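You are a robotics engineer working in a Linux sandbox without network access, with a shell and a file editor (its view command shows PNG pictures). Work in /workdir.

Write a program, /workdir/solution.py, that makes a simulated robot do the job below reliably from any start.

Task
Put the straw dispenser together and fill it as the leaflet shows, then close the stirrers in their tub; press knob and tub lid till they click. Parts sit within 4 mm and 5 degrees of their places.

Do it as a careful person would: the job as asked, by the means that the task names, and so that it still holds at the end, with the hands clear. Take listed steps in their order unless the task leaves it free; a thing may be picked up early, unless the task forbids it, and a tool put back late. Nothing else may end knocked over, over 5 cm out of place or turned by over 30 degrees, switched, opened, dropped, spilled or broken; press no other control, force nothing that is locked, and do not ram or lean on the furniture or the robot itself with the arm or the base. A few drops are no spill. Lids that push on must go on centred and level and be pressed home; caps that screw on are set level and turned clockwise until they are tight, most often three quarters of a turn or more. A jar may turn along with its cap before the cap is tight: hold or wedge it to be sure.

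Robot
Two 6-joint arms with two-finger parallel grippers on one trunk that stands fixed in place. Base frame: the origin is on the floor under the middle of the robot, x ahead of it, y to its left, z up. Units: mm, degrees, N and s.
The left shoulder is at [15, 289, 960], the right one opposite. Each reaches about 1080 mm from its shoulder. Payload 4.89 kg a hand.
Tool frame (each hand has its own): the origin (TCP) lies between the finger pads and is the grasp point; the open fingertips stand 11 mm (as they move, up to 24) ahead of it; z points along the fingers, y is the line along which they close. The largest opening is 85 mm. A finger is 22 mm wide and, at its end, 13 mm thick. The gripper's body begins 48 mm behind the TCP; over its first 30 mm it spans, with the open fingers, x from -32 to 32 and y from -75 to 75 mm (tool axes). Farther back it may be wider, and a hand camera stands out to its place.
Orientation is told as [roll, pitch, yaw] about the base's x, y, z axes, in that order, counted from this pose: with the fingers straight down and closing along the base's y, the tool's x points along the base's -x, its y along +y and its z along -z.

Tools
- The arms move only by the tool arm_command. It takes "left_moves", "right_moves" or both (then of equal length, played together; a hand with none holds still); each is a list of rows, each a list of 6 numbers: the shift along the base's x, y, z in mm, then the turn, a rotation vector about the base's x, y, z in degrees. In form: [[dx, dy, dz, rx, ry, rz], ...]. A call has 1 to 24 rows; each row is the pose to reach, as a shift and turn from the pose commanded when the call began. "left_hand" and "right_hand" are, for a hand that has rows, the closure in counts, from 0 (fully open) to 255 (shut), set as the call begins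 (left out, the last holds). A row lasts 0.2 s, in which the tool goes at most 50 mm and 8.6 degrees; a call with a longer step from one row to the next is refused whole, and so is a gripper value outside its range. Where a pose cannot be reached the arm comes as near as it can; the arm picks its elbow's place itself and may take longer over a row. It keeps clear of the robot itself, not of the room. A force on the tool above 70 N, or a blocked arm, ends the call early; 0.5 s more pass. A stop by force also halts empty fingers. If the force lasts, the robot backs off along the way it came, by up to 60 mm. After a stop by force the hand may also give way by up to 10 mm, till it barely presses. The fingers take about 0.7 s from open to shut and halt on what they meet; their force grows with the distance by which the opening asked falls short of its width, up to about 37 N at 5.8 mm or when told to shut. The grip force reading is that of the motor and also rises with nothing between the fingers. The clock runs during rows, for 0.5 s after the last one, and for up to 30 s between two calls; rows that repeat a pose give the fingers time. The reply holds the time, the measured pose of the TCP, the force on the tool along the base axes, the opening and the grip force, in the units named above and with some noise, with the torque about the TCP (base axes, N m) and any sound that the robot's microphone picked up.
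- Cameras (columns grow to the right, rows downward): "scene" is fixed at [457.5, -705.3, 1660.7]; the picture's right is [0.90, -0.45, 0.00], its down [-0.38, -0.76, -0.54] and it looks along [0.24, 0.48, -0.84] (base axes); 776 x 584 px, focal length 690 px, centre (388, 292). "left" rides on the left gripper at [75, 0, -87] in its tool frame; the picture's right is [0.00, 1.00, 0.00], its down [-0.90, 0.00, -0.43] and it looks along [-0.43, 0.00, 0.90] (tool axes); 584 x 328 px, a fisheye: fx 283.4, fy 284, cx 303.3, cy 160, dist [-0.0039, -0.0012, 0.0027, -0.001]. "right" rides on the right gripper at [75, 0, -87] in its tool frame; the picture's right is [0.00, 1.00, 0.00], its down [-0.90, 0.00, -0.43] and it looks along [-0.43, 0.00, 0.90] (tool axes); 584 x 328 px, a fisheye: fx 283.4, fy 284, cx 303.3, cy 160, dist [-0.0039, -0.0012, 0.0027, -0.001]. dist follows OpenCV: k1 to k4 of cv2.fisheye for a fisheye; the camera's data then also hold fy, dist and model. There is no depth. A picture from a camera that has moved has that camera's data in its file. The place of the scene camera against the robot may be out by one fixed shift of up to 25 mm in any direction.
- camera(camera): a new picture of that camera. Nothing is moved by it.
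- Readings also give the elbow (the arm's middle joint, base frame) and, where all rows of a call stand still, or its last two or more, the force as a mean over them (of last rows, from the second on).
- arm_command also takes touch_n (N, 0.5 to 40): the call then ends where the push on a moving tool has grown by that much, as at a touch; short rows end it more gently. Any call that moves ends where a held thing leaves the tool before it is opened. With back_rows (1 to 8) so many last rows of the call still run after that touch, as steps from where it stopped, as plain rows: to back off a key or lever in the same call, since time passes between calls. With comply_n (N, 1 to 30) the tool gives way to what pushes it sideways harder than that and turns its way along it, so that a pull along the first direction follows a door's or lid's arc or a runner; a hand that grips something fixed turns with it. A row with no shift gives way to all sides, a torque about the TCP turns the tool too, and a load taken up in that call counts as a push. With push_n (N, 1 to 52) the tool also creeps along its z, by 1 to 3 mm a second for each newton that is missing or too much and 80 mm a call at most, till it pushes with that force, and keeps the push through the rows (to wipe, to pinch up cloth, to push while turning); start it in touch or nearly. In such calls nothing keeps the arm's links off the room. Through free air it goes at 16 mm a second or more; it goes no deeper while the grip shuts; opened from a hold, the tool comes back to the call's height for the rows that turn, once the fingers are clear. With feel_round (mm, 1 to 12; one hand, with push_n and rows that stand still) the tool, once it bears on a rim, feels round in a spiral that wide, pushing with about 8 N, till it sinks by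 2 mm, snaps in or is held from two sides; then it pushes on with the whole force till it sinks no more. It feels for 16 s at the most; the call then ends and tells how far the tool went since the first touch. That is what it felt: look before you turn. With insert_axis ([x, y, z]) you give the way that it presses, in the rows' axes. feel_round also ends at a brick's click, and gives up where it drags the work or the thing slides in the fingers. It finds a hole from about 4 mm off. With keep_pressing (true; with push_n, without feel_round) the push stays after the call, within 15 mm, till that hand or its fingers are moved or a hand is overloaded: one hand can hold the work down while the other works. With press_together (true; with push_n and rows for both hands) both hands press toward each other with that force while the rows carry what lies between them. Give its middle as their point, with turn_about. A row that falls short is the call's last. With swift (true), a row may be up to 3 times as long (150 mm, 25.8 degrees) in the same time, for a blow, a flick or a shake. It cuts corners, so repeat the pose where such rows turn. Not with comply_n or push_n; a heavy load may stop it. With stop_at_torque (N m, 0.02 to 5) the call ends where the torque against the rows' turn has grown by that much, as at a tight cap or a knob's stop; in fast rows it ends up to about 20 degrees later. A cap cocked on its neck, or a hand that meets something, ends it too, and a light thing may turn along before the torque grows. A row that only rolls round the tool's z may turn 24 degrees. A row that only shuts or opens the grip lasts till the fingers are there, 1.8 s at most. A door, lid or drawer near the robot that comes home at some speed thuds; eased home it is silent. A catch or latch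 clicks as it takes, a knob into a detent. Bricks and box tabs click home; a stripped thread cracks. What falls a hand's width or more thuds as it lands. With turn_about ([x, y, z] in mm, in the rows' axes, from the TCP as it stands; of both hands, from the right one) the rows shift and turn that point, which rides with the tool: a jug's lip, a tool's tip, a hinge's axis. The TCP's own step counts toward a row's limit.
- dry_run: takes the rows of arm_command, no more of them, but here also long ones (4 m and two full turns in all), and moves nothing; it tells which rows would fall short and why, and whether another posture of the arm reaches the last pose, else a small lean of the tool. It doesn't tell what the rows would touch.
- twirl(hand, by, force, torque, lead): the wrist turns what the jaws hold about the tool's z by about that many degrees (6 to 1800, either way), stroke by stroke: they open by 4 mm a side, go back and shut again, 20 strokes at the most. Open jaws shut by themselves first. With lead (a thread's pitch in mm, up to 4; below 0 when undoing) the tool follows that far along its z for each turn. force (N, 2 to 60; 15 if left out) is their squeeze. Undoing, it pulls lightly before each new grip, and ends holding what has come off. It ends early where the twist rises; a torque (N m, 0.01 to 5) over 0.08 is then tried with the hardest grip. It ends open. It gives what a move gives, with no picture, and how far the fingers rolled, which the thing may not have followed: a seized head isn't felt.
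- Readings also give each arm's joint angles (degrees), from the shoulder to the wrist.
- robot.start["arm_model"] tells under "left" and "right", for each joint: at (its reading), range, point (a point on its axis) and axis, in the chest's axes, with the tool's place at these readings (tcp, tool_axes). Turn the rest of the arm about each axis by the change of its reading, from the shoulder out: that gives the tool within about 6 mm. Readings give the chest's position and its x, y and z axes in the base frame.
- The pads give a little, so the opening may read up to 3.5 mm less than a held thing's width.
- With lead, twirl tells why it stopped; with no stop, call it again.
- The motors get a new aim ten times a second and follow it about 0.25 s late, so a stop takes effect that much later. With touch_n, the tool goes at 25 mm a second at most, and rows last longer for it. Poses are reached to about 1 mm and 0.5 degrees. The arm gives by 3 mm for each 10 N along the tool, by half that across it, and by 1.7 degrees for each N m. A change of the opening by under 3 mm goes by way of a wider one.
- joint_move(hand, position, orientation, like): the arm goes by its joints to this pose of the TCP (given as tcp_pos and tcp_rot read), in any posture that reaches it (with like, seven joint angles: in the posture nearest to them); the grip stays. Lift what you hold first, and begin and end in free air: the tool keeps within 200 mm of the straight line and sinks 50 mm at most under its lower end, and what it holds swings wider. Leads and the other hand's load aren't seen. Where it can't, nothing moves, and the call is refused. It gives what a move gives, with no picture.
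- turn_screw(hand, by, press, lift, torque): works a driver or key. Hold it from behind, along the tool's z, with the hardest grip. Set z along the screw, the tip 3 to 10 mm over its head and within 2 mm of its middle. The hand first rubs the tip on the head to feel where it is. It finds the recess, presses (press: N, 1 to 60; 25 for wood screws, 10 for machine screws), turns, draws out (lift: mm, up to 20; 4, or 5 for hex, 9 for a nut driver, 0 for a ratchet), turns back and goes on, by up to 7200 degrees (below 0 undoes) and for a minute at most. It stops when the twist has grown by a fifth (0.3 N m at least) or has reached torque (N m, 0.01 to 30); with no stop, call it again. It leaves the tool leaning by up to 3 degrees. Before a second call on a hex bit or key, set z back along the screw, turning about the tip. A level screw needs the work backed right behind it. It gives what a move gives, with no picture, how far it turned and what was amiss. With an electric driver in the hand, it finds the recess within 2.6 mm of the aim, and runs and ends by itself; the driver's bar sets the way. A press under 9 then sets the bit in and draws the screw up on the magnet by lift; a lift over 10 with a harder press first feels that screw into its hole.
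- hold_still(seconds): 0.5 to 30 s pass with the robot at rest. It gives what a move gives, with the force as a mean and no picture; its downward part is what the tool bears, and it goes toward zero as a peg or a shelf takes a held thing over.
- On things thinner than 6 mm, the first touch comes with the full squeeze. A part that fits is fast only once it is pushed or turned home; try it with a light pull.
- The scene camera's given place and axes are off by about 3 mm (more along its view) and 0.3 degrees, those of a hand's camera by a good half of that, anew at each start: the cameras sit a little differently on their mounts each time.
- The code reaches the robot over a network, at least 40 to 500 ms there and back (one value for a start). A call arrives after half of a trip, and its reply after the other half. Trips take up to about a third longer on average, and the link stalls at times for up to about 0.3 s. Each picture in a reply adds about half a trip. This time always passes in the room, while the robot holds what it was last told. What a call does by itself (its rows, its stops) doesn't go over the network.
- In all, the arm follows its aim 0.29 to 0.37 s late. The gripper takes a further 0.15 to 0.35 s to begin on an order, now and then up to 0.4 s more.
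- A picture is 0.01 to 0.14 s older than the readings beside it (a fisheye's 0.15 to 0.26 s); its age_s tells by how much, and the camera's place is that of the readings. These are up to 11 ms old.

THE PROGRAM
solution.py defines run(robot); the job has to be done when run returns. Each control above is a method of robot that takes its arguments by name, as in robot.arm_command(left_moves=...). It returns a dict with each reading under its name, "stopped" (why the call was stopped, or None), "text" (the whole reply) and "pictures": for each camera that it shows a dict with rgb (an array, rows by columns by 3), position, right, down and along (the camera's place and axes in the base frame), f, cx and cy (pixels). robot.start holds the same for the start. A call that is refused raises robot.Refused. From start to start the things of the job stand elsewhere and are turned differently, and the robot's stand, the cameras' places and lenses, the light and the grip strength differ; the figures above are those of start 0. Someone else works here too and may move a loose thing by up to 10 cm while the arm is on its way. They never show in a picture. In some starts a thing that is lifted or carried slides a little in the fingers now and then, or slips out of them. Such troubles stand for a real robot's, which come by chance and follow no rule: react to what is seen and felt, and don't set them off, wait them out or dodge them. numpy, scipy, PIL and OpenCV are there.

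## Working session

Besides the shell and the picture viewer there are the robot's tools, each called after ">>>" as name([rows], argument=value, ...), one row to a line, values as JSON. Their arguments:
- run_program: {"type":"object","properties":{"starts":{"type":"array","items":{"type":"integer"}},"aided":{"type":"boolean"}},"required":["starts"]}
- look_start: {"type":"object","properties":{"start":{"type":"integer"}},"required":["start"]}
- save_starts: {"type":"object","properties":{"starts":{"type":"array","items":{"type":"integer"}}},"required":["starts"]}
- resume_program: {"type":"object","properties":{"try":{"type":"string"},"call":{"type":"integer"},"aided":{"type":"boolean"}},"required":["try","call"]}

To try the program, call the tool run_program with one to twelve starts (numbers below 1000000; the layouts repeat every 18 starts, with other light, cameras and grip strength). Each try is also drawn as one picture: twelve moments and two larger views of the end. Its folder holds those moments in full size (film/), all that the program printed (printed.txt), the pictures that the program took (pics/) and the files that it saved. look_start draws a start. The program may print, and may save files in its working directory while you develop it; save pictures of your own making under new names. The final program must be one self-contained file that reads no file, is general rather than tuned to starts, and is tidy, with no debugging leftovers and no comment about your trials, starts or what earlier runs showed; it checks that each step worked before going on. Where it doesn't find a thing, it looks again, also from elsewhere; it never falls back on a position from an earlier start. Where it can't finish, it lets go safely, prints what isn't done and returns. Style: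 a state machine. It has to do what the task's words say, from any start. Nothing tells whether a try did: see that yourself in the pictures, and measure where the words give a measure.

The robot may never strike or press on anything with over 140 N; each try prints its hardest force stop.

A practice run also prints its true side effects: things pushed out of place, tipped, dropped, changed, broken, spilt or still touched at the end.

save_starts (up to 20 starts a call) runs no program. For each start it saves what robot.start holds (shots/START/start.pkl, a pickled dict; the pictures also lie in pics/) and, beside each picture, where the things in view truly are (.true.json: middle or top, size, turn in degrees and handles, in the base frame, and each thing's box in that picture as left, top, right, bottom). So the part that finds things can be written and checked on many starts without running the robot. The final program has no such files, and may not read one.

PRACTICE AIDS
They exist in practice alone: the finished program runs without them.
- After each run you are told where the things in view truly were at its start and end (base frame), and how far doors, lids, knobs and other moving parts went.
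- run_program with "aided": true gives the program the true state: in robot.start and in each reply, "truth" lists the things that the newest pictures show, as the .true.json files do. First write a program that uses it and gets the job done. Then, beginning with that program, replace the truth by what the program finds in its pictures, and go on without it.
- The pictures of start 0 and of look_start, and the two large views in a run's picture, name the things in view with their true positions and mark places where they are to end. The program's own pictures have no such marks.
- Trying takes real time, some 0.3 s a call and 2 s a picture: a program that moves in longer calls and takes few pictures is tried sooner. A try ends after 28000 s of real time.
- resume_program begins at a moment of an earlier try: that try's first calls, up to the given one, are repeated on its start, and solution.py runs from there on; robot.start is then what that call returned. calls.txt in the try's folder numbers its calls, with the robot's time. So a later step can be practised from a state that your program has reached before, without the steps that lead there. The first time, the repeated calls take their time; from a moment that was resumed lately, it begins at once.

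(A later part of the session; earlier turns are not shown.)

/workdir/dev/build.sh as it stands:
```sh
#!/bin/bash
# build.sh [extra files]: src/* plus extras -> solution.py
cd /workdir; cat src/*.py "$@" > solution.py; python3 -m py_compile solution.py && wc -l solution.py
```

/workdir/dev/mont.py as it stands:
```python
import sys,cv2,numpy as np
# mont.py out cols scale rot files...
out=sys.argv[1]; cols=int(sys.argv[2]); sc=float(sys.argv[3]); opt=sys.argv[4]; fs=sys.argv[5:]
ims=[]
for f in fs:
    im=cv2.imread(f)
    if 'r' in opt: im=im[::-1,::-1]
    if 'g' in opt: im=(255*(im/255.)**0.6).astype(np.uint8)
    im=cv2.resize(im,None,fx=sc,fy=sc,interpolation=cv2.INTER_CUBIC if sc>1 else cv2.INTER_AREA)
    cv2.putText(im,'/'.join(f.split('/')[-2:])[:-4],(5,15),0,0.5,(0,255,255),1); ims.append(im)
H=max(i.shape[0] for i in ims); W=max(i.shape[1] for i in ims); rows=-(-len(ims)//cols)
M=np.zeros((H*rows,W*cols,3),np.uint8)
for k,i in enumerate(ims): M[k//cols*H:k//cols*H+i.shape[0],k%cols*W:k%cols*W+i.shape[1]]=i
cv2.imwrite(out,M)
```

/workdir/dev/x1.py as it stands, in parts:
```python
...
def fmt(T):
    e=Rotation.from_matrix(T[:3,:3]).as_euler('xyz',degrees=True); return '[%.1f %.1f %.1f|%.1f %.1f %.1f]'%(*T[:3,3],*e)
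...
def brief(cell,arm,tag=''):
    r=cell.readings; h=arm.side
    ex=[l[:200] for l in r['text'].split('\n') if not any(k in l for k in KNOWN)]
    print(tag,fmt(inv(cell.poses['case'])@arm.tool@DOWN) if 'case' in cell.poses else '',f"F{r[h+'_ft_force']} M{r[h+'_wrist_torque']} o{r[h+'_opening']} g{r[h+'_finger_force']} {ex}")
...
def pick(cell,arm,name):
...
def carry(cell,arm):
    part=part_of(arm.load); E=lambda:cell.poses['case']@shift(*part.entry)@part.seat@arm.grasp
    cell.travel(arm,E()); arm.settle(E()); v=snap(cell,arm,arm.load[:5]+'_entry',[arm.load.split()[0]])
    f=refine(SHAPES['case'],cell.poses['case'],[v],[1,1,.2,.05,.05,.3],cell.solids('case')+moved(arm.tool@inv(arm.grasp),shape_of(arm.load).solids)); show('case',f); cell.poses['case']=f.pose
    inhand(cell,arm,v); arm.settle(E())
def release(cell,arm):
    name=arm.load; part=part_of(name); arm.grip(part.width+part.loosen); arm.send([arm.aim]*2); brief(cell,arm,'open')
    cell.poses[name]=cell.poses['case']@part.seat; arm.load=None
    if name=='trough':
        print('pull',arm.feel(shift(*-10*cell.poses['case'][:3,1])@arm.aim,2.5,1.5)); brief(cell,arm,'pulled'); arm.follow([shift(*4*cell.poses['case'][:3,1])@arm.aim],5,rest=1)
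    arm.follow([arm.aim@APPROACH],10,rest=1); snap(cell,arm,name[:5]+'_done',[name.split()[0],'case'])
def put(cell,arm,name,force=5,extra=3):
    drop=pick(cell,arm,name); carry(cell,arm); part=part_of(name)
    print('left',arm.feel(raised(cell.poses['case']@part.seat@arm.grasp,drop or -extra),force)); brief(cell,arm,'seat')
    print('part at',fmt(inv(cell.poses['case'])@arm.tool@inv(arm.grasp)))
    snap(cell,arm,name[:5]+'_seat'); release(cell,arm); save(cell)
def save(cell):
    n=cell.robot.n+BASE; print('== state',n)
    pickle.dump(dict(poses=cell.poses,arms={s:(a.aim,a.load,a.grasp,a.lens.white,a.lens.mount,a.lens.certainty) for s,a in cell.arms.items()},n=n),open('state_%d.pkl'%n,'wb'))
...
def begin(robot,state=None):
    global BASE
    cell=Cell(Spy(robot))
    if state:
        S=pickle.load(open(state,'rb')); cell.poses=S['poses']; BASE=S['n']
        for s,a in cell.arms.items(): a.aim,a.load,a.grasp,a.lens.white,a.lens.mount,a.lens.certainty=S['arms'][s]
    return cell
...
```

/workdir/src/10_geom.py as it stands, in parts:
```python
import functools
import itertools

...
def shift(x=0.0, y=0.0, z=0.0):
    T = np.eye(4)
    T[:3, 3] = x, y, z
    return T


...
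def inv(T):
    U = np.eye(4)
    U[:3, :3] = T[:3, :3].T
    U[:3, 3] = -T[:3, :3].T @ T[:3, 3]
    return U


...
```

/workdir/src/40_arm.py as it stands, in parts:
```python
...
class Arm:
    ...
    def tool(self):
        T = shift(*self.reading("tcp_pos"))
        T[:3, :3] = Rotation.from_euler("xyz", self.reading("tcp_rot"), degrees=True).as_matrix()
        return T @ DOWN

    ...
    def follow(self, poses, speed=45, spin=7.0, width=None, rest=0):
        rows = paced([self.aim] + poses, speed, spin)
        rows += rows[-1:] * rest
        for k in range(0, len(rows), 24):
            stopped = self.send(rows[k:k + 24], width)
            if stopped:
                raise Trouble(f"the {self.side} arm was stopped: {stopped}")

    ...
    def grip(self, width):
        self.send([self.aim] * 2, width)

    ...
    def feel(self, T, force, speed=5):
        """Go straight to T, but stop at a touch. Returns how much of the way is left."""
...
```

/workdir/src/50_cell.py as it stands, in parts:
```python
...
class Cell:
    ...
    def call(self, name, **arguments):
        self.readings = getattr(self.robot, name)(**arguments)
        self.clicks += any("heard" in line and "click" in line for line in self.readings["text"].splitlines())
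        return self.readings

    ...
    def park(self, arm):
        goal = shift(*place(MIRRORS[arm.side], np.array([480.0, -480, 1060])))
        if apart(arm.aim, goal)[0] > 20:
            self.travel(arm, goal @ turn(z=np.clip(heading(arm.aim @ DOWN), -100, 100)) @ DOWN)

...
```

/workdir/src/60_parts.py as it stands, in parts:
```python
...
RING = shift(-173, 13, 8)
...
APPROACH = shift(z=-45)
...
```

```bash
cd /workdir; cut -c1-220 runs/012_start15/printed.txt | head -28
```

```text
roller [675.9 -388.3 765.4|-0.0 0.1 -89.9] share 0.81 n 310 [0.4 0.1 0.3 0.5 0.3 0.1]
plan 57.6 [28.0 -4.6 17.1|-15.0 0.0 180.0] 20
roller [676.0 -388.2 765.4|-0.0 0.2 -89.9] share 0.78 n 429 [0.2 0.1 0.3 0.5 0.2 0.1]
left -0.722960741186779
at [298.8 -58.4 42.1|-15.1 -0.3 174.0] F[1.0, -0.1, -0.4] M[-0.04, -0.02, -0.03] o39.2 g0.1 ['t: 118.7']
gripped [299.1 -57.4 42.8|-15.3 -0.3 174.0] F[2.2, -0.7, 2.1] M[-0.03, -0.07, -0.02] o29.5 g20.1 ['t: 121.5']
lifted [300.0 -57.6 77.9|-15.1 -0.2 174.0] F[0.3, -0.3, -1.2] M[-0.05, 0.02, 0.01] o29.5 g20.0 ['t: 123.5']
   T grooved roller [280.  -51.4  61.4] -1.0 90 [786.0, 817.0]
   T roller knob [ 259.4 -232.2   25.5] 0.0 90 [746.0, 783.0]
inhand [-0.5 0.3 -0.2|0.0 0.4 0.2] share 0.95 n 57 [0.2 0.3 0.8 1.5 0.6 0.2]
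   T grooved roller [  6.9   0.3 147.2] -5.0 89 [870.0, 904.0]
   T roller knob [ 259.4 -232.2   25.5] 0.0 90 [746.0, 783.0]
case [697.2 -112.1 739.7|0.0 0.0 -83.8] share 0.79 n 129 [0.2 0.2 0.2 0.1 0.1 0.1]
inhand [0.5 0.2 -2.3|0.0 -0.7 -0.2] share 0.92 n 63 [0.2 0.3 0.8 1.5 0.7 0.2]
roller [0.2 0.5 129.0|0.4 -0.3 -0.2] [27.5 -4.0 148.5|-15.7 -0.3 179.9] F[-0.4, 0.1, -0.5] M[-0.02, 0.02, 0.03] o29.5 g19.4 ['t: 143.2']
roller [-0.2 0.7 122.3|0.2 -0.6 0.4] [27.0 -3.5 141.9|-15.5 0.0 -179.5] F[2.8, -0.2, 3.2] M[-0.28, -0.08, 0.3] o29.8 g19.6 ['t: 144.9']
roller [-0.3 0.9 113.4|0.2 -0.5 0.9] [27.0 -3.1 133.0|-15.5 -0.1 -179.0] F[5.5, 0.8, 3.0] M[-0.26, -0.05, 0.63] o30.5 g19.9 ['t: 146.6']
roller [-1.1 -0.2 96.4|-0.1 -0.1 0.4] [26.3 -4.3 115.8|-15.2 -0.5 -179.5] F[-0.7, 2.7, -0.2] M[-0.04, 0.1, 0.33] o30.5 g19.6 ['t: 148.7']
roller [-0.8 0.1 65.9|-0.1 0.0 0.3] [26.6 -4.1 85.3|-15.2 -0.6 -179.6] F[-2.8, 3.1, -0.4] M[0.03, 0.05, 0.24] o30.0 g19.7 ['t: 151.5']
open [27.8 -4.3 84.8|-15.4 -0.3 179.8] F[-0.1, -0.3, -0.6] M[-0.02, -0.01, 0.0] o35.1 g0.1 ['t: 154.3']
   T dispenser case [-43.6  -1.5  62.3] -84.0 0 [740.0, 865.0]
   T grooved roller [ 5.8 -0.8 44.4] -174.0 90 [767.0, 802.0]
   T roller knob [ 259.5 -232.3   25.7] 0.0 90 [746.0, 783.0]
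== state 97
knob [493.5 -394.7 764.4|0.0 0.0 -89.9] share 0.87 n 170 [0.1 0.2 0.6 0.5 0.5 0.5]
plan 20.5 [7.1 0.0 19.4|0.0 12.0 0.0] 0
knob [493.9 -394.7 763.9|0.0 -0.0 -90.0] share 0.88 n 265 [0.1 0.1 0.4 0.5 0.3 0.4]
left 1.1624994136832578
```

```bash
cd /workdir && sed -i 's/self.clicks += any("heard" in line and "click" in line for line in self.readings\["text"\].splitlines())/self.clicks += bool(re.search("heard:.*(click|snap)", self.readings["text"]))/' src/50_cell.py && sed -i 's/^import itertools/import itertools\nimport re/' src/10_geom.py && cat > dev/r1.py <<'E'
def run(robot):
    cell=begin(robot,'/workdir/runs/012_start15/state_144.pkl')
    R,L=cell.arms['right'],cell.arms['left']
    C=cell.poses['case']; K=lambda x:C@shift(x,0,44.5)@R.grasp
    def b(tag): brief(cell,R,tag+' knob '+fmt(inv(C)@R.tool@inv(R.grasp))+' L'+str(L.force))
    for x in(142,138,135,134,133,132,131,130,129):
        R.follow([K(x)],2,rest=2); b('x%d'%x)
        if cell.clicks: break
    release(cell,R); L.grip(24); L.follow([L.aim@APPROACH],10); cell.park(R); save(cell)
    cell.poses['leaflet']=shift(809,-57,740)
    pick(cell,L,'window'); carry(cell,L); C=cell.poses['case']
    for z in(120,112,95,60,36):
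        r=L.feel(C@shift(0,-17.6,z)@L.grasp,8,4); brief(cell,L,'window '+fmt(inv(C)@L.tool@inv(L.grasp)))
        if r>3: break
    if (inv(C)@L.tool@inv(L.grasp))[2,3]>50: return
    release(cell,L); cell.park(L); save(cell)
    for k in(4,3,2,1): put(cell,R,'straw %d'%k)
    cell.park(R); save(cell)
    put(cell,L,'cover',6,6); put(cell,L,'tub'); put(cell,L,'bundle')
    pick(cell,L,'lid'); carry(cell,L); save(cell); C=cell.poses['case']
    for f in(3,8,15,25,35):
        L.feel(C@RING@shift(z=95)@L.grasp,f,1); brief(cell,L,'lid %d'%f+fmt(inv(C)@L.tool@inv(L.grasp)))
        if cell.clicks>1: break
    release(cell,L)
E
dev/build.sh dev/x1.py dev/r1.py
```

```text
1038 solution.py
```

>>> resume_program(try="runs/012_start15", call=144, aided=true)

```text
start 15: the program ran to its end; ended at 736 s after 324 calls; force stops 0; side effects: none; picture: runs/013_start15/film.png
truly, at the start (base frame, mm): dispenser case middle [691.0, -69.0, 802.0], turned -84.0 degrees; jumbo straw middle [634.0, -395.0, 767.0], turned -180.0 degrees; jumbo straw middle [603.0, -395.0, 767.0], turned -180.0 degrees; jumbo straw middle [572.0, -395.0, 767.0], turned -180.0 degrees; jumbo straw middle [541.0, -395.0, 767.0], turned -180.0 degrees; straw trough middle [845.0, -395.0, 754.0], turned 18.0 degrees; grooved roller middle [676.0, -395.0, 766.0], turned 0.0 degrees; dispenser window middle [640.0, 255.0, 790.0], turned -90.0 degrees; dispenser cover middle [730.0, 255.0, 771.0], turned -90.0 degrees; slim stirrer tub middle [508.0, 357.0, 807.0], turned -32.0 degrees; stirrer bundle middle [530.0, 255.0, 805.0], turned -90.0 degrees; roller knob middle [494.0, -395.0, 765.0], turned 0.0 degrees; slim tub lid middle [450.0, 163.0, 751.0], turned -89.0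 degrees; straw parts board middle [625.0, -395.0, 753.0], turned -90.0 degrees; tub parts board middle [625.0, 255.0, 755.0], turned -90.0 degrees
truly, at the end (base frame, mm): dispenser case middle [691.0, -69.0, 802.0], turned -84.0 degrees; jumbo straw middle [709.0, -108.0, 800.0], turned 6.0 degrees; jumbo straw middle [699.0, -110.0, 795.0], turned -174.0 degrees; jumbo straw middle [686.0, -113.0, 802.0], turned -174.0 degrees; straw trough middle [666.0, -116.0, 756.0], turned 96.0 degrees; grooved roller middle [697.0, -117.0, 784.0], turned -174.0 degrees; dispenser window middle [679.0, -114.0, 822.0], turned -84.0 degrees; dispenser cover middle [712.0, -110.0, 877.0], turned -84.0 degrees; slim stirrer tub middle [689.0, 63.0, 807.0], turned -51.0 degrees; stirrer bundle middle [688.0, 60.0, 809.0], turned -94.0 degrees; roller knob middle [711.0, -243.0, 785.0], turned 6.0 degrees; slim tub lid middle [689.0, 63.0, 865.0], turned -35.0 degrees; dispenser leaflet middle [905.0, -57.0, 873.0], turned -89.0 degrees; tub parts board middle [625.0, 255.0, 755.0], turned -90.0 degrees; straw parts board middle [625.0, -395.0, 753.0], turned -90.0 degrees
left 0.45513508366260325
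seat [-172.5 13.0 151.9|-0.6 0.2 29.6] F[0.5, 0.6, -1.1] M[0.0, 0.02, -0.03] o23.8 g19.8 ['t: 677.4']
part at [-172.4 12.2 28.5|-0.2 0.1 -0.3]
open [-172.5 13.0 151.9|-0.6 0.2 30.1] F[-1.0, -0.1, -0.6] M[-0.01, -0.01, -0.02] o29.8 g0.1 ['t: 680.2']
   T dispenser case [-44.1  -0.5  62.5] -84.0 0 [740.0, 865.0]
   T stirrer bundle [-171.3   13.5   69.3] -98.0 0 [752.0, 866.0]
== state 435
lid [451.0 163.3 743.8|9.6 -1.4 -89.1] share 0.98 n 122 [0.3 0.2 0.5 1.5 2.1 0. ]
plan 9.4 [0.0 -0.0 21.7|0.0 -0.0 150.0] 0
lid [451.2 163.3 744.0|9.2 7.0 -133.4] share 0.89 n 183 [0.2 0.2 0.3 1.  0.9 0. ]
left -0.1869369512214229
at [-304.1 -215.6 25.6|-4.4 -10.6 99.6] F[-0.3, 0.6, 0.8] M[-0.01, -0.03, 0.02] o76.1 g0.1 ['t: 698.2']
gripped [-303.4 -214.9 25.5|-4.4 -10.6 99.6] F[-0.3, 0.4, 0.9] M[-0.02, 0.0, -0.01] o58.5 g19.4 ['t: 701.1']
lifted [-303.4 -214.9 60.5|-4.4 -10.6 99.6] F[-0.1, 0.0, -1.2] M[0.0, -0.02, 0.01] o58.5 g19.8 ['t: 703.0']
   T slim tub lid [-302.8 -212.6   47.5] -89.0 11 [774.0, 799.0]
inhand [-0.9 0.5 -0.0|-0.4 -1.3 0.0] share 0.82 n 40 [0.7 0.5 0.8 0.7 0.8 1. ]
   T slim tub lid [-172.5   12.8  145.3] -38.0 1 [879.0, 892.0]
case [696.7 -111.4 739.5|0.1 0.0 -83.3] share 0.85 n 55 [0.3 0.6 0.2 0.1 0.1 0.2]
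inhand [-0.7 0.5 -0.5|0.0 0.0 -0.0] share 0.79 n 40 [0.7 0.4 0.9 0.7 0.8 1. ]
== state 461
lid 3[-172.9 13.3 120.6|-0.1 0.1 0.1] [-170.9 13.0 142.4|0.5 -1.3 150.1] F[0.7, -0.2, 0.5] M[0.0, 0.03, 0.02] o58.5 g20.0 ['t: 725.3', "stopped in row 21 (left hand): the force on the tool changed by as much as was asked; the commanded pose now lies on the row's line, as far along as the tool got"]
lid 8[-173.1 13.4 118.4|-0.1 0.1 0.1] [-171.1 13.2 140.2|0.5 -1.3 150.1] F[0.7, -0.2, 1.7] M[-0.02, -0.01, -0.01] o58.5 g19.8 ['t: 727.7', "stopped in row 9 (left hand): the force on the tool changed by as much as was asked; the commanded pose now lies on the row's line, as far along as the tool got"]
lid 15[-172.7 13.6 115.0|0.3 0.1 -0.3] [-170.7 13.2 136.8|0.1 -1.5 149.7] F[0.1, 0.3, 2.3] M[-0.01, 0.02, -0.01] o58.1 g20.3 ['t: 731.0', 'heard: snap', "stopped in row 14 (left hand): the force on the tool changed by as much as was asked; the commanded pose now lies on the row's line, as far along as the tool got"]
open [-170.6 13.0 135.6|0.1 -1.5 149.7] F[-0.4, -0.2, 0.8] M[0.01, 0.0, -0.02] o73.2 g0.0 ['t: 733.7']
   T dispenser case [-42.9  -0.6  62.5] -84.0 0 [740.0, 865.0]
   T slim tub lid [-174.2   13.   125.4] -35.0 0 [859.0, 871.0]
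```

```bash
cd /workdir; sed 's/"stopped in row.*/STOP/' runs/013_start15/printed.txt | cut -c1-200 | grep -v "^at \|^lifted\|^left"
```

```text
x142 knob [143.3 0.4 44.5|0.4 -0.2 0.1] L[ 1.7  2.7 -0.1] [150.5 0.2 65.5|0.2 11.6 0.5] F[0.0, -2.0, -0.7] M[-0.07, 0.0, -0.02] o29.1 g19.8 ['t: 232.2']
x138 knob [138.4 0.3 44.6|0.3 -0.1 0.1] L[1.4 3.  0.3] [145.6 0.2 65.6|0.1 11.7 0.5] F[-1.1, -0.6, 0.1] M[-0.01, 0.01, 0.0] o29.1 g19.9 ['t: 233.9']
x135 knob [136.1 0.6 45.7|0.4 -0.1 0.1] L[ 1.   2.6 -0. ] [143.3 0.4 66.7|0.2 11.7 0.5] F[0.7, 0.4, -0.3] M[0.02, 0.02, -0.01] o29.1 g20.4 ['t: 235.4']
x134 knob [134.6 0.4 45.4|0.3 -0.1 0.1] L[ 1.4  2.5 -0. ] [141.9 0.3 66.4|0.1 11.7 0.5] F[-0.3, -0.5, -0.9] M[-0.01, -0.03, -0.02] o29.1 g20.1 ['t: 236.7']
x133 knob [133.2 0.2 45.1|0.3 -0.1 0.1] L[1.2 2.9 0. ] [140.4 0.0 66.1|0.1 11.7 0.5] F[-0.4, 0.0, -1.0] M[0.0, 0.01, 0.02] o29.1 g19.9 ['t: 238.1']
x132 knob [132.8 0.1 45.0|0.4 -0.2 0.1] L[1.4 3.2 0.4] [140.0 -0.1 66.0|0.2 11.6 0.5] F[1.1, -2.0, -1.1] M[-0.06, -0.01, 0.02] o29.1 g19.6 ['t: 239.4']
x131 knob [131.9 0.4 44.6|0.1 -0.3 0.1] L[1.6 2.8 0.3] [139.1 0.4 65.6|-0.2 11.5 0.4] F[0.2, -3.1, -0.5] M[-0.11, -0.03, -0.01] o29.1 g20.0 ['t: 240.7', 'heard: snap']
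open [138.7 0.4 66.5|-0.2 11.5 0.4] F[-1.1, -0.6, 0.3] M[-0.02, -0.02, 0.02] o38.3 g0.1 ['t: 243.4']
   T dispenser case [-43.1  -1.   62.4] -84.0 0 [740.0, 865.0]
   T roller knob [132.1  -0.2  45.6] 7.0 90 [766.0, 804.0]
== state 158
window [640.1 255.4 747.7|0.6 -0.1 -90.0] share 0.96 n 284 [0.4 0.5 0.3 0.4 0.3 0.1]
plan 1.7 [25.0 -0.0 93.9|0.0 -0.0 180.0] 0
window [640.6 255.3 747.7|1.0 0.0 -90.0] share 0.88 n 418 [0.3 0.5 0.3 0.4 0.2 0.1]
gripped [-346.7 -19.4 101.3|-0.9 -0.4 173.4] F[-0.9, -0.1, 0.6] M[-0.02, 0.03, 0.08] o6.0 g19.2 ['t: 281.8']
   T dispenser window [-369.6  -15.3   85.1] -90.0 1 [783.0, 866.0]
inhand [0.5 -0.0 0.2|0.1 0.0 -0.3] share 1.00 n 40 [1.2 0.9 1.6 0.6 1.  0.2]
   T dispenser window [ -0.7 -16.6 173.4] -84.0 1 [871.0, 955.0]
case [696.6 -111.3 739.5|0.1 0.1 -83.7] share 0.49 n 186 [0.2 0.2 0.2 0.1 0.1 0.1]
inhand [0.1 0.0 0.2|-0.0 -0.2 0.1] share 1.00 n 36 [1.3 0.9 1.7 0.7 1.  0.3]
window [0.2 -17.2 120.3|0.2 -0.3 -0.3] [24.1 -17.0 213.5|-0.0 -0.3 179.6] F[-0.6, 0.2, -0.2] M[0.0, 0.04, -0.01] o6.0 g19.4 ['t: 303.8']
window [0.6 -17.6 112.1|0.1 -0.3 -0.2] [24.5 -17.2 205.3|0.1 -0.3 179.7] F[0.1, 0.8, -0.8] M[-0.04, 0.01, 0.03] o6.0 g19.2 ['t: 305.5']
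window [0.7 -17.6 95.0|0.1 -0.3 -0.2] [24.5 -17.2 188.2|0.1 -0.3 179.7] F[0.2, -1.2, -1.4] M[-0.02, 0.0, 0.04] o6.0 g18.9 ['t: 307.7']
window [1.3 -17.5 59.5|0.2 -0.3 -0.2] [25.1 -17.3 152.7|-0.0 -0.3 179.7] F[-1.0, 0.4, -1.3] M[0.01, 0.01, 0.04] o6.0 g19.2 ['t: 310.6']
window [0.9 -17.6 40.6|0.2 -0.2 -0.2] [24.9 -17.4 133.8|-0.0 -0.4 179.7] F[0.0, 0.3, 0.6] M[0.03, -0.02, 0.03] o6.0 g19.0 ['t: 313.0', STOP
open [24.9 -17.4 133.8|-0.0 -0.4 179.7] F[-0.3, 0.2, 0.0] M[0.0, -0.03, -0.01] o15.9 g0.2 ['t: 315.6']
   T dispenser case [-42.7  -0.9  62.5] -84.0 0 [740.0, 865.0]
   T dispenser window [  0.7 -17.7  82.5] -84.0 0 [780.0, 863.0]
== state 201
straw 4 [633.1 -394.8 765.9|-0.0 0.1 -90.0] share 1.00 n 220 [0.3 0.1 0.3 0.5 0.3 0.1]
plan 58.2 [15.0 -0.0 19.5|0.0 -0.0 180.0] 18
straw 4 [633.0 -395.0 766.1|-0.0 0.1 -89.9] share 0.99 n 328 [0.2 0.1 0.2 0.5 0.2 0.1]
gripped [289.9 -96.0 44.9|0.4 -0.1 173.9] F[0.6, -0.5, -0.1] M[0.03, 0.01, -0.01] o10.0 g7.9 ['t: 351.9']
   T jumbo straw [275.  -94.2  64.9] -180.0 90 [797.0, 810.0]
   T jumbo straw [ 271.7 -125.    27.9] -180.0 90 [761.0, 773.0]
   T jumbo straw [ 268.3 -155.8   27.9] -180.0 90 [761.0, 773.0]
   T jumbo straw [ 264.9 -186.6   28. ] -180.0 90 [761.0, 773.0]
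   T straw trough [  1.3 -30.9  16.6] 96.0 0 [748.0, 765.0]
   T straw parts board [ 274.2 -102.2   13.9] -90.0 0 [740.0, 766.0]
inhand [-0.1 -0.6 -1.0|0.0 0.4 0.2] share 1.00 n 41 [0.2 0.2 1.5 1.5 1.2 0.1]
   T jumbo straw [ -1.4  18.8 144.5] -172.0 90 [877.0, 891.0]
   T jumbo straw [ 271.7 -125.    27.9] -180.0 90 [761.0, 773.0]
   T jumbo straw [ 268.3 -155.8   27.9] -180.0 90 [761.0, 773.0]
   T jumbo straw [ 264.9 -186.6   28. ] -180.0 90 [761.0, 773.0]
   T straw trough [  1.3 -30.9  16.6] 96.0 0 [748.0, 765.0]
   T straw parts board [ 274.2 -102.2   13.9] -90.0 0 [740.0, 766.0]
case [696.6 -111.1 739.5|0.1 0.0 -83.6] share 0.71 n 66 [0.7 0.2 0.2 0.1 0.1 0.1]
inhand [0.5 -0.3 -0.1|0.0 -0.2 0.0] share 1.00 n 43 [0.2 0.2 1.5 1.5 1.2 0.1]
seat [14.8 18.6 121.4|0.1 -0.1 -180.0] F[-1.6, 0.7, 0.6] M[0.02, -0.01, 0.01] o9.4 g7.8 ['t: 374.6', STOP
part at [0.2 18.0 102.3|0.2 0.2 0.1]
open [14.8 18.5 121.4|0.1 -0.1 -180.0] F[-0.4, 0.7, 0.0] M[-0.01, 0.01, -0.02] o17.8 g0.1 ['t: 377.5']
   T dispenser case [-42.5  -0.8  62.5] -84.0 0 [740.0, 865.0]
   T jumbo straw [-1.8 12.7 60.5] 6.0 90 [793.0, 807.0]
   T jumbo straw [ 271.6 -125.5   27.9] -180.0 90 [761.0, 773.0]
   T jumbo straw [ 268.2 -156.3   27.9] -180.0 90 [761.0, 773.0]
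   T jumbo straw [ 264.7 -187.1   27.9] -180.0 90 [761.0, 773.0]
   T straw trough [  1.4 -30.9  16.6] 96.0 0 [748.0, 765.0]
   T straw parts board [ 274.2 -102.6   13.9] -90.0 0 [740.0, 766.0]
== state 240
straw 3 [602.0 -395.0 765.6|-0.0 0.2 -90.0] share 1.00 n 220 [0.4 0.1 0.3 0.5 0.3 0.1]
plan 58.6 [15.0 -0.0 19.5|0.0 -0.0 180.0] 18
straw 3 [602.0 -395.2 765.5|-0.0 0.3 -90.0] share 0.99 n 328 [0.2 0.1 0.2 0.5 0.2 0.1]
gripped [287.9 -126.8 46.5|0.4 -0.3 173.8] F[0.2, -0.2, 0.2] M[-0.04, 0.0, 0.03] o9.7 g12.2 ['t: 407.7']
   T jumbo straw [-1.8 12.7 60.5] 6.0 90 [793.0, 807.0]
   T jumbo straw [ 271.6 -125.4   62.9] -180.0 90 [796.0, 807.0]
   T jumbo straw [ 268.2 -156.3   27.9] -180.0 90 [761.0, 773.0]
   T jumbo straw [ 264.7 -187.1   27.9] -180.0 90 [761.0, 773.0]
   T straw trough [  1.4 -30.9  16.6] 96.0 0 [748.0, 765.0]
   T straw parts board [ 274.2 -102.6   13.9] -90.0 0 [740.0, 766.0]
inhand [0.2 0.1 -1.2|0.0 0.6 0.1] share 1.00 n 41 [0.2 0.2 1.6 1.5 1.2 0.1]
   T jumbo straw [-1.8 12.7 60.5] 6.0 90 [793.0, 807.0]
   T jumbo straw [ -1.3  17.8 145.5] -167.0 89 [877.0, 892.0]
   T jumbo straw [ 268.2 -156.3   27.9] -180.0 90 [761.0, 773.0]
   T jumbo straw [ 264.7 -187.1   27.9] -180.0 90 [761.0, 773.0]
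   T straw trough [  1.4 -30.9  16.6] 96.0 0 [748.0, 765.0]
   T straw parts board [ 274.2 -102.6   13.9] -90.0 0 [740.0, 766.0]
case [696.5 -111.6 739.5|0.1 0.0 -83.6] share 0.65 n 78 [0.4 0.2 0.2 0.1 0.1 0.1]
inhand [-0.1 -0.6 2.3|-0.0 -1.5 0.1] share 0.79 n 43 [0.2 0.2 1.7 1.5 1.2 0.1]
seat [16.6 18.9 121.6|0.5 -0.9 -179.9] F[0.3, -0.2, 0.2] M[0.0, 0.01, -0.05] o9.4 g11.7 ['t: 430.2', STOP
part at [0.4 17.9 102.8|-0.2 -0.1 0.1]
open [16.6 18.9 121.6|0.5 -0.9 -179.9] F[-0.6, 0.2, -0.6] M[0.01, 0.0, -0.02] o18.1 g0.1 ['t: 433.0']
   T dispenser case [-43.   -0.6  62.5] -84.0 0 [740.0, 865.0]
   T jumbo straw [-2.2 12.9 60.5] 6.0 90 [794.0, 806.0]
   T jumbo straw [-0.3 20.7 65.5] -174.0 90 [799.0, 811.0]
   T jumbo straw [ 267.7 -156.3   27.9] -180.0 90 [761.0, 773.0]
   T jumbo straw [ 264.2 -187.1   28. ] -180.0 90 [761.0, 773.0]
   T straw trough [  1.  -30.8  16.6] 96.0 0 [748.0, 765.0]
   T straw parts board [ 273.7 -102.7   13.9] -90.0 0 [740.0, 766.0]
== state 278
straw 2 [571.0 -394.9 765.6|-0.0 0.2 -90.0] share 0.99 n 220 [0.4 0.1 0.3 0.5 0.3 0.1]
plan 59.0 [15.0 -0.0 19.5|0.0 -0.0 180.0] 18
straw 2 [570.9 -395.2 765.5|-0.0 0.3 -90.0] share 0.98 n 328 [0.2 0.1 0.2 0.5 0.2 0.1]
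gripped [282.5 -158.2 46.1|0.1 -0.0 173.6] F[-0.9, 0.2, -0.3] M[-0.06, -0.02, -0.02] o9.8 g8.2 ['t: 452.7']
   T jumbo straw [-2.2 12.9 60.5] 6.0 90 [794.0, 806.0]
   T jumbo straw [-0.3 20.7 65.5] -174.0 90 [799.0, 811.0]
   T jumbo straw [ 267.6 -156.3   63.9] -180.0 90 [796.0, 809.0]
   T jumbo straw [ 264.2 -187.1   28. ] -180.0 90 [761.0, 773.0]
   T straw trough [  1.  -30.8  16.6] 96.0 0 [748.0, 765.0]
   T straw parts board [ 273.7 -102.7   13.9] -90.0 0 [740.0, 766.0]
inhand [0.4 -0.5 -1.0|-0.0 0.2 -0.0] share 1.00 n 43 [0.2 0.2 1.5 1.5 1.2 0.1]
   T jumbo straw [-2.2 12.9 60.5] 6.0 90 [794.0, 806.0]
   T jumbo straw [-0.3 20.7 65.5] -174.0 90 [799.0, 811.0]
   T jumbo straw [ -0.6  18.8 144.5] -171.0 89 [876.0, 891.0]
   T jumbo straw [ 264.2 -187.1   28. ] -180.0 90 [761.0, 773.0]
   T straw trough [  1.  -30.8  16.6] 96.0 0 [748.0, 765.0]
   T straw parts board [ 273.7 -102.7   13.9] -90.0 0 [740.0, 766.0]
case [696.4 -111.2 739.5|0.1 0.0 -83.6] share 0.59 n 80 [0.5 0.2 0.2 0.1 0.1 0.1]
inhand [0.1 -0.3 1.4|-0.0 -1.0 0.0] share 0.65 n 43 [0.2 0.2 1.8 1.5 1.4 0.1]
seat [14.4 19.1 121.2|-0.3 -0.6 179.9] F[0.0, -0.1, 0.2] M[0.02, -0.02, -0.02] o9.8 g8.0 ['t: 475.5', STOP
part at [-0.2 18.5 102.0|0.3 -0.1 -0.1]
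open [14.4 19.1 121.2|-0.3 -0.6 179.9] F[0.7, -0.7, 0.8] M[0.0, -0.01, 0.02] o18.0 g0.1 ['t: 478.3']
   T dispenser case [-42.5  -0.5  62.5] -84.0 0 [740.0, 865.0]
   T jumbo straw [-1.8 13.  60.5] 6.0 90 [794.0, 806.0]
   T jumbo straw [ 0.1 20.8 65.5] -174.0 90 [799.0, 812.0]
   T jumbo straw [-0.9  2.8 55.5] -174.0 90 [787.0, 802.0]
   T jumbo straw [ 264.6 -187.1   27.9] -180.0 90 [761.0, 773.0]
   T straw trough [  1.4 -30.7  16.6] 96.0 0 [748.0, 765.0]
   T straw parts board [ 274.1 -102.6   13.8] -90.0 0 [740.0, 766.0]
== state 308
straw 1 [539.9 -395.0 766.2|-0.0 0.2 -90.0] share 0.97 n 220 [0.4 0.1 0.3 0.5 0.3 0.1]
plan 38.2 [-15.0 0.0 19.5|0.0 -0.0 0.0] 18
straw 1 [540.3 -395.0 765.4|-0.0 0.2 -90.0] share 0.89 n 328 [0.2 0.1 0.2 0.5 0.2 0.1]
gripped [249.7 -185.1 46.3|-0.2 0.4 -6.6] F[0.5, 0.4, -0.4] M[0.0, 0.0, 0.04] o10.1 g12.7 ['t: 510.1']
   T jumbo straw [-1.8 13.  60.5] 6.0 90 [794.0, 806.0]
   T jumbo straw [ 0.1 20.8 65.5] -174.0 90 [799.0, 812.0]
   T jumbo straw [-0.9  2.8 55.5] -174.0 90 [787.0, 802.0]
   T jumbo straw [ 264.5 -187.    62.9] 180.0 90 [797.0, 808.0]
   T straw trough [  1.4 -30.7  16.6] 96.0 0 [748.0, 765.0]
   T straw parts board [ 274.1 -102.6   13.8] -90.0 0 [740.0, 766.0]
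inhand [-0.2 0.2 -1.4|0.0 -0.8 -0.1] share 1.00 n 43 [0.2 0.2 1.5 1.5 1.2 0.1]
   T jumbo straw [-1.8 13.  60.5] 6.0 90 [794.0, 806.0]
   T jumbo straw [ 0.1 20.8 65.5] -174.0 90 [799.0, 812.0]
   T jumbo straw [-0.9  2.8 55.5] -174.0 90 [787.0, 802.0]
   T jumbo straw [ -0.3  17.9 145.5] -178.0 91 [878.0, 892.0]
   T straw trough [  1.4 -30.7  16.6] 96.0 0 [748.0, 765.0]
   T straw parts board [ 274.1 -102.6   13.8] -90.0 0 [740.0, 766.0]
case [697.5 -111.6 739.5|0.1 0.0 -83.5] share 0.68 n 76 [0.3 0.2 0.2 0.1 0.1 0.2]
inhand [-0.3 0.3 -0.2|-0.0 0.1 -0.1] share 1.00 n 43 [0.2 0.2 1.5 1.5 1.2 0.1]
seat [-14.0 17.5 121.2|0.1 0.8 0.0] F[0.0, -0.1, 0.6] M[-0.01, 0.0, -0.01] o9.3 g12.0 ['t: 532.8', STOP
part at [0.3 18.1 99.5|0.2 -0.3 0.1]
open [-14.0 17.5 121.2|0.1 0.7 -0.4] F[-0.1, 0.4, 0.0] M[0.01, 0.0, 0.0] o17.8 g0.0 ['t: 535.4']
   T dispenser case [-43.1  -1.6  62.5] -84.0 0 [740.0, 865.0]
   T jumbo straw [-2.3 11.9 60.5] 6.0 90 [794.0, 806.0]
   T jumbo straw [-0.4 19.8 65.5] -174.0 90 [799.0, 812.0]
   T jumbo straw [-1.4  1.8 55.5] -174.0 90 [787.0, 802.0]
   T jumbo straw [  0.1 -11.5  62.5] -174.0 90 [794.0, 809.0]
   T straw trough [  0.8 -31.8  16.5] 96.0 0 [748.0, 765.0]
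   T straw parts board [ 273.4 -103.9   13.8] -90.0 0 [740.0, 766.0]
== state 347
== state 348
cover [729.6 255.5 748.0|1.3 0.1 -90.0] share 0.85 n 380 [0.1 0.1 0.2 0.2 0.1 0.1]
plan 1.7 [-0.0 -0.0 55.6|0.0 -0.0 90.0] 0
cover [729.5 255.5 747.9|1.7 0.1 -90.0] share 0.86 n 559 [0.1 0.1 0.2 0.2 0.1 0.1]
gripped [-360.7 71.4 64.6|-0.1 -1.8 83.5] F[0.6, 0.3, 0.0] M[0.0, 0.01, 0.1] o24.0 g19.8 ['t: 560.5']
   T dispenser cover [-361.6   73.8   66.1] -90.0 0 [783.0, 829.0]
inhand [0.2 0.4 -0.6|0.7 -0.1 -0.1] share 0.77 n 129 [0.2 0.1 0.2 0.2 0.1 0.1]
   T dispenser cover [  0.8  13.7 161.5] -84.0 3 [876.0, 926.0]
case [697.4 -111.3 739.5|0.1 0.0 -83.3] share 0.52 n 158 [0.7 0.1 0.2 0.1 0.1 0.1]
inhand [0.1 0.4 -0.3|0.3 0.0 -0.0] share 0.80 n 129 [0.2 0.1 0.2 0.2 0.1 0.1]
seat [0.5 13.5 171.1|-0.0 0.7 90.0] F[-1.1, -0.8, 1.2] M[0.14, 0.04, -0.04] o24.0 g19.7 ['t: 577.9', STOP
part at [0.3 13.6 113.6|0.1 -0.1 -0.0]
open [0.5 13.4 171.1|-0.0 0.8 90.1] F[0.1, -0.2, 0.2] M[-0.02, -0.02, 0.02] o38.3 g0.1 ['t: 581.1']
   T dispenser case [-42.8  -1.3  62.5] -84.0 0 [740.0, 865.0]
   T dispenser cover [  0.3  14.8 137.5] -84.0 0 [854.0, 900.0]
== state 376
tub [507.5 357.3 747.5|-0.0 -0.2 -32.0] share 0.86 n 282 [0.2 0.2 0.3 0.1 0.1 1.5]
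plan 0.4 [0.0 0.0 111.1|0.0 0.0 -165.0] 0
tub [507.4 357.2 747.5|0.0 -0.2 -62.0] share 0.85 n 451 [0.2 0.2 0.1 0.1 0.1 1.5]
gripped [-488.7 -134.2 119.6|0.4 0.3 -143.7] F[-1.0, -0.5, 3.0] M[-0.01, 0.03, -0.01] o50.0 g9.4 ['t: 603.6']
   T slim stirrer tub [-487.2 -133.4  102.2] -32.0 0 [783.0, 901.0]
   T slim tub lid [-301.2 -213.7   11.5] -89.0 11 [740.0, 762.0]
   T tub parts board [-372.2  -29.2   15.2] -90.0 0 [740.0, 770.0]
inhand [-0.5 0.0 -0.1|-0.1 -0.0 0.0] share 0.95 n 121 [0.2 0.2 0.3 0.1 0.1 1. ]
   T slim stirrer tub [-172.    12.9  110.3] -53.0 0 [791.0, 909.0]
   T slim tub lid [-301.2 -213.7   11.5] -89.0 11 [740.0, 762.0]
   T tub parts board [-372.2  -29.2   15.2] -90.0 0 [740.0, 770.0]
case [696.7 -111.2 739.5|0.1 0.0 -83.2] share 0.83 n 54 [0.3 0.7 0.2 0.1 0.1 0.2]
inhand [-0.2 -0.2 -0.2|0.1 0.0 0.0] share 0.84 n 121 [0.3 0.2 0.2 0.1 0.1 1. ]
seat [-173.1 14.1 119.7|0.1 -0.2 -165.2] F[0.7, 0.5, 0.9] M[-0.03, -0.01, -0.04] o50.0 g8.9 ['t: 619.5', STOP
part at [-173.7 14.0 7.5|0.2 0.3 -0.2]
open [-173.1 14.1 119.7|0.1 -0.2 -165.2] F[0.1, 0.3, 0.3] M[-0.01, -0.02, -0.02] o64.4 g0.1 ['t: 622.4']
   T dispenser case [-42.6  -0.5  62.5] -84.0 0 [740.0, 865.0]
   T slim stirrer tub [-173.8   14.1   67.3] -54.0 0 [748.0, 866.0]
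   T slim tub lid [-301.6 -212.3   11.5] -89.0 11 [740.0, 762.0]
   T tub parts board [-372.1  -27.7   15.2] -90.0 0 [740.0, 770.0]
== state 401
bundle [529.0 255.1 747.5|0.0 -0.1 -90.0] share 0.83 n 82 [0.5 0.9 0.6 0.4 0.3 1.5]
plan 35.1 [-0.0 -0.0 124.1|0.0 -0.0 30.0] 18
bundle [529.1 255.3 746.8|-0.1 0.0 -75.0] share 0.83 n 145 [0.5 0.6 0.4 0.3 0.3 1.5]
gripped [-384.7 -123.1 131.2|-0.4 0.2 38.1] F[0.5, -0.1, 0.4] M[0.01, -0.02, 0.03] o23.8 g19.7 ['t: 652.3']
   T stirrer bundle [-383.5 -121.9  100.3] -90.0 0 [783.0, 897.0]
inhand [-0.9 -0.3 0.9|0.0 0.4 0.0] share 0.88 n 25 [1.  0.6 1.5 0.6 0.9 1. ]
   T stirrer bundle [-172.1   13.1  193.3] -98.0 0 [876.0, 990.0]
case [696.8 -112.6 739.5|0.1 0.0 -83.2] share 0.87 n 181 [0.2 0.2 0.2 0.1 0.1 0.1]
inhand [-0.2 -0.2 -0.3|0.1 -0.2 -0.0] share 0.88 n 26 [1.  0.6 1.5 0.5 0.9 1. ]
seat [-172.5 13.0 151.9|-0.6 0.2 29.6] F[0.5, 0.6, -1.1] M[0.0, 0.02, -0.03] o23.8 g19.8 ['t: 677.4']
part at [-172.4 12.2 28.5|-0.2 0.1 -0.3]
open [-172.5 13.0 151.9|-0.6 0.2 30.1] F[-1.0, -0.1, -0.6] M[-0.01, -0.01, -0.02] o29.8 g0.1 ['t: 680.2']
   T dispenser case [-44.1  -0.5  62.5] -84.0 0 [740.0, 865.0]
   T stirrer bundle [-171.3   13.5   69.3] -98.0 0 [752.0, 866.0]
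== state 435
lid [451.0 163.3 743.8|9.6 -1.4 -89.1] share 0.98 n 122 [0.3 0.2 0.5 1.5 2.1 0. ]
plan 9.4 [0.0 -0.0 21.7|0.0 -0.0 150.0] 0
lid [451.2 163.3 744.0|9.2 7.0 -133.4] share 0.89 n 183 [0.2 0.2 0.3 1.  0.9 0. ]
gripped [-303.4 -214.9 25.5|-4.4 -10.6 99.6] F[-0.3, 0.4, 0.9] M[-0.02, 0.0, -0.01] o58.5 g19.4 ['t: 701.1']
   T slim tub lid [-302.8 -212.6   47.5] -89.0 11 [774.0, 799.0]
inhand [-0.9 0.5 -0.0|-0.4 -1.3 0.0] share 0.82 n 40 [0.7 0.5 0.8 0.7 0.8 1. ]
   T slim tub lid [-172.5   12.8  145.3] -38.0 1 [879.0, 892.0]
case [696.7 -111.4 739.5|0.1 0.0 -83.3] share 0.85 n 55 [0.3 0.6 0.2 0.1 0.1 0.2]
inhand [-0.7 0.5 -0.5|0.0 0.0 -0.0] share 0.79 n 40 [0.7 0.4 0.9 0.7 0.8 1. ]
== state 461
lid 3[-172.9 13.3 120.6|-0.1 0.1 0.1] [-170.9 13.0 142.4|0.5 -1.3 150.1] F[0.7, -0.2, 0.5] M[0.0, 0.03, 0.02] o58.5 g20.0 ['t: 725.3', STOP
lid 8[-173.1 13.4 118.4|-0.1 0.1 0.1] [-171.1 13.2 140.2|0.5 -1.3 150.1] F[0.7, -0.2, 1.7] M[-0.02, -0.01, -0.01] o58.5 g19.8 ['t: 727.7', STOP
lid 15[-172.7 13.6 115.0|0.3 0.1 -0.3] [-170.7 13.2 136.8|0.1 -1.5 149.7] F[0.1, 0.3, 2.3] M[-0.01, 0.02, -0.01] o58.1 g20.3 ['t: 731.0', 'heard: snap', STOP
open [-170.6 13.0 135.6|0.1 -1.5 149.7] F[-0.4, -0.2, 0.8] M[0.01, 0.0, -0.02] o73.2 g0.0 ['t: 733.7']
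   T dispenser case [-42.9  -0.6  62.5] -84.0 0 [740.0, 865.0]
   T slim tub lid [-174.2   13.   125.4] -35.0 0 [859.0, 871.0]
```

```bash
cd /workdir && grep -A1 -B1 "^seat" runs/013_start15/printed.txt | cut -c1-330 | head -8; python3 dev/mont.py v/a.png 3 1.1 rg runs/013_start15/{windo_entry,straw_{entry,seat,done},cover_{held,entry,done},tub_{entry,done},bundl_{entry,done},lid_{pre,entry,done},knob_done}.png
```

```text
left 12.238506797145055
seat [14.8 18.6 121.4|0.1 -0.1 -180.0] F[-1.6, 0.7, 0.6] M[0.02, -0.01, 0.01] o9.4 g7.8 ['t: 374.6', "stopped in row 11 (right hand): the force on the tool changed by as much as was asked; the commanded pose now lies on the row's line, as far along as the tool got"]
part at [0.2 18.0 102.3|0.2 0.2 0.1]
--
left 12.840828427870534
seat [16.6 18.9 121.6|0.5 -0.9 -179.9] F[0.3, -0.2, 0.2] M[0.0, 0.01, -0.05] o9.4 g11.7 ['t: 430.2', "stopped in row 11 (right hand): the force on the tool changed by as much as was asked; the commanded pose now lies on the row's line, as far along as the tool got"]
part at [0.4 17.9 102.8|-0.2 -0.1 0.1]
--
```

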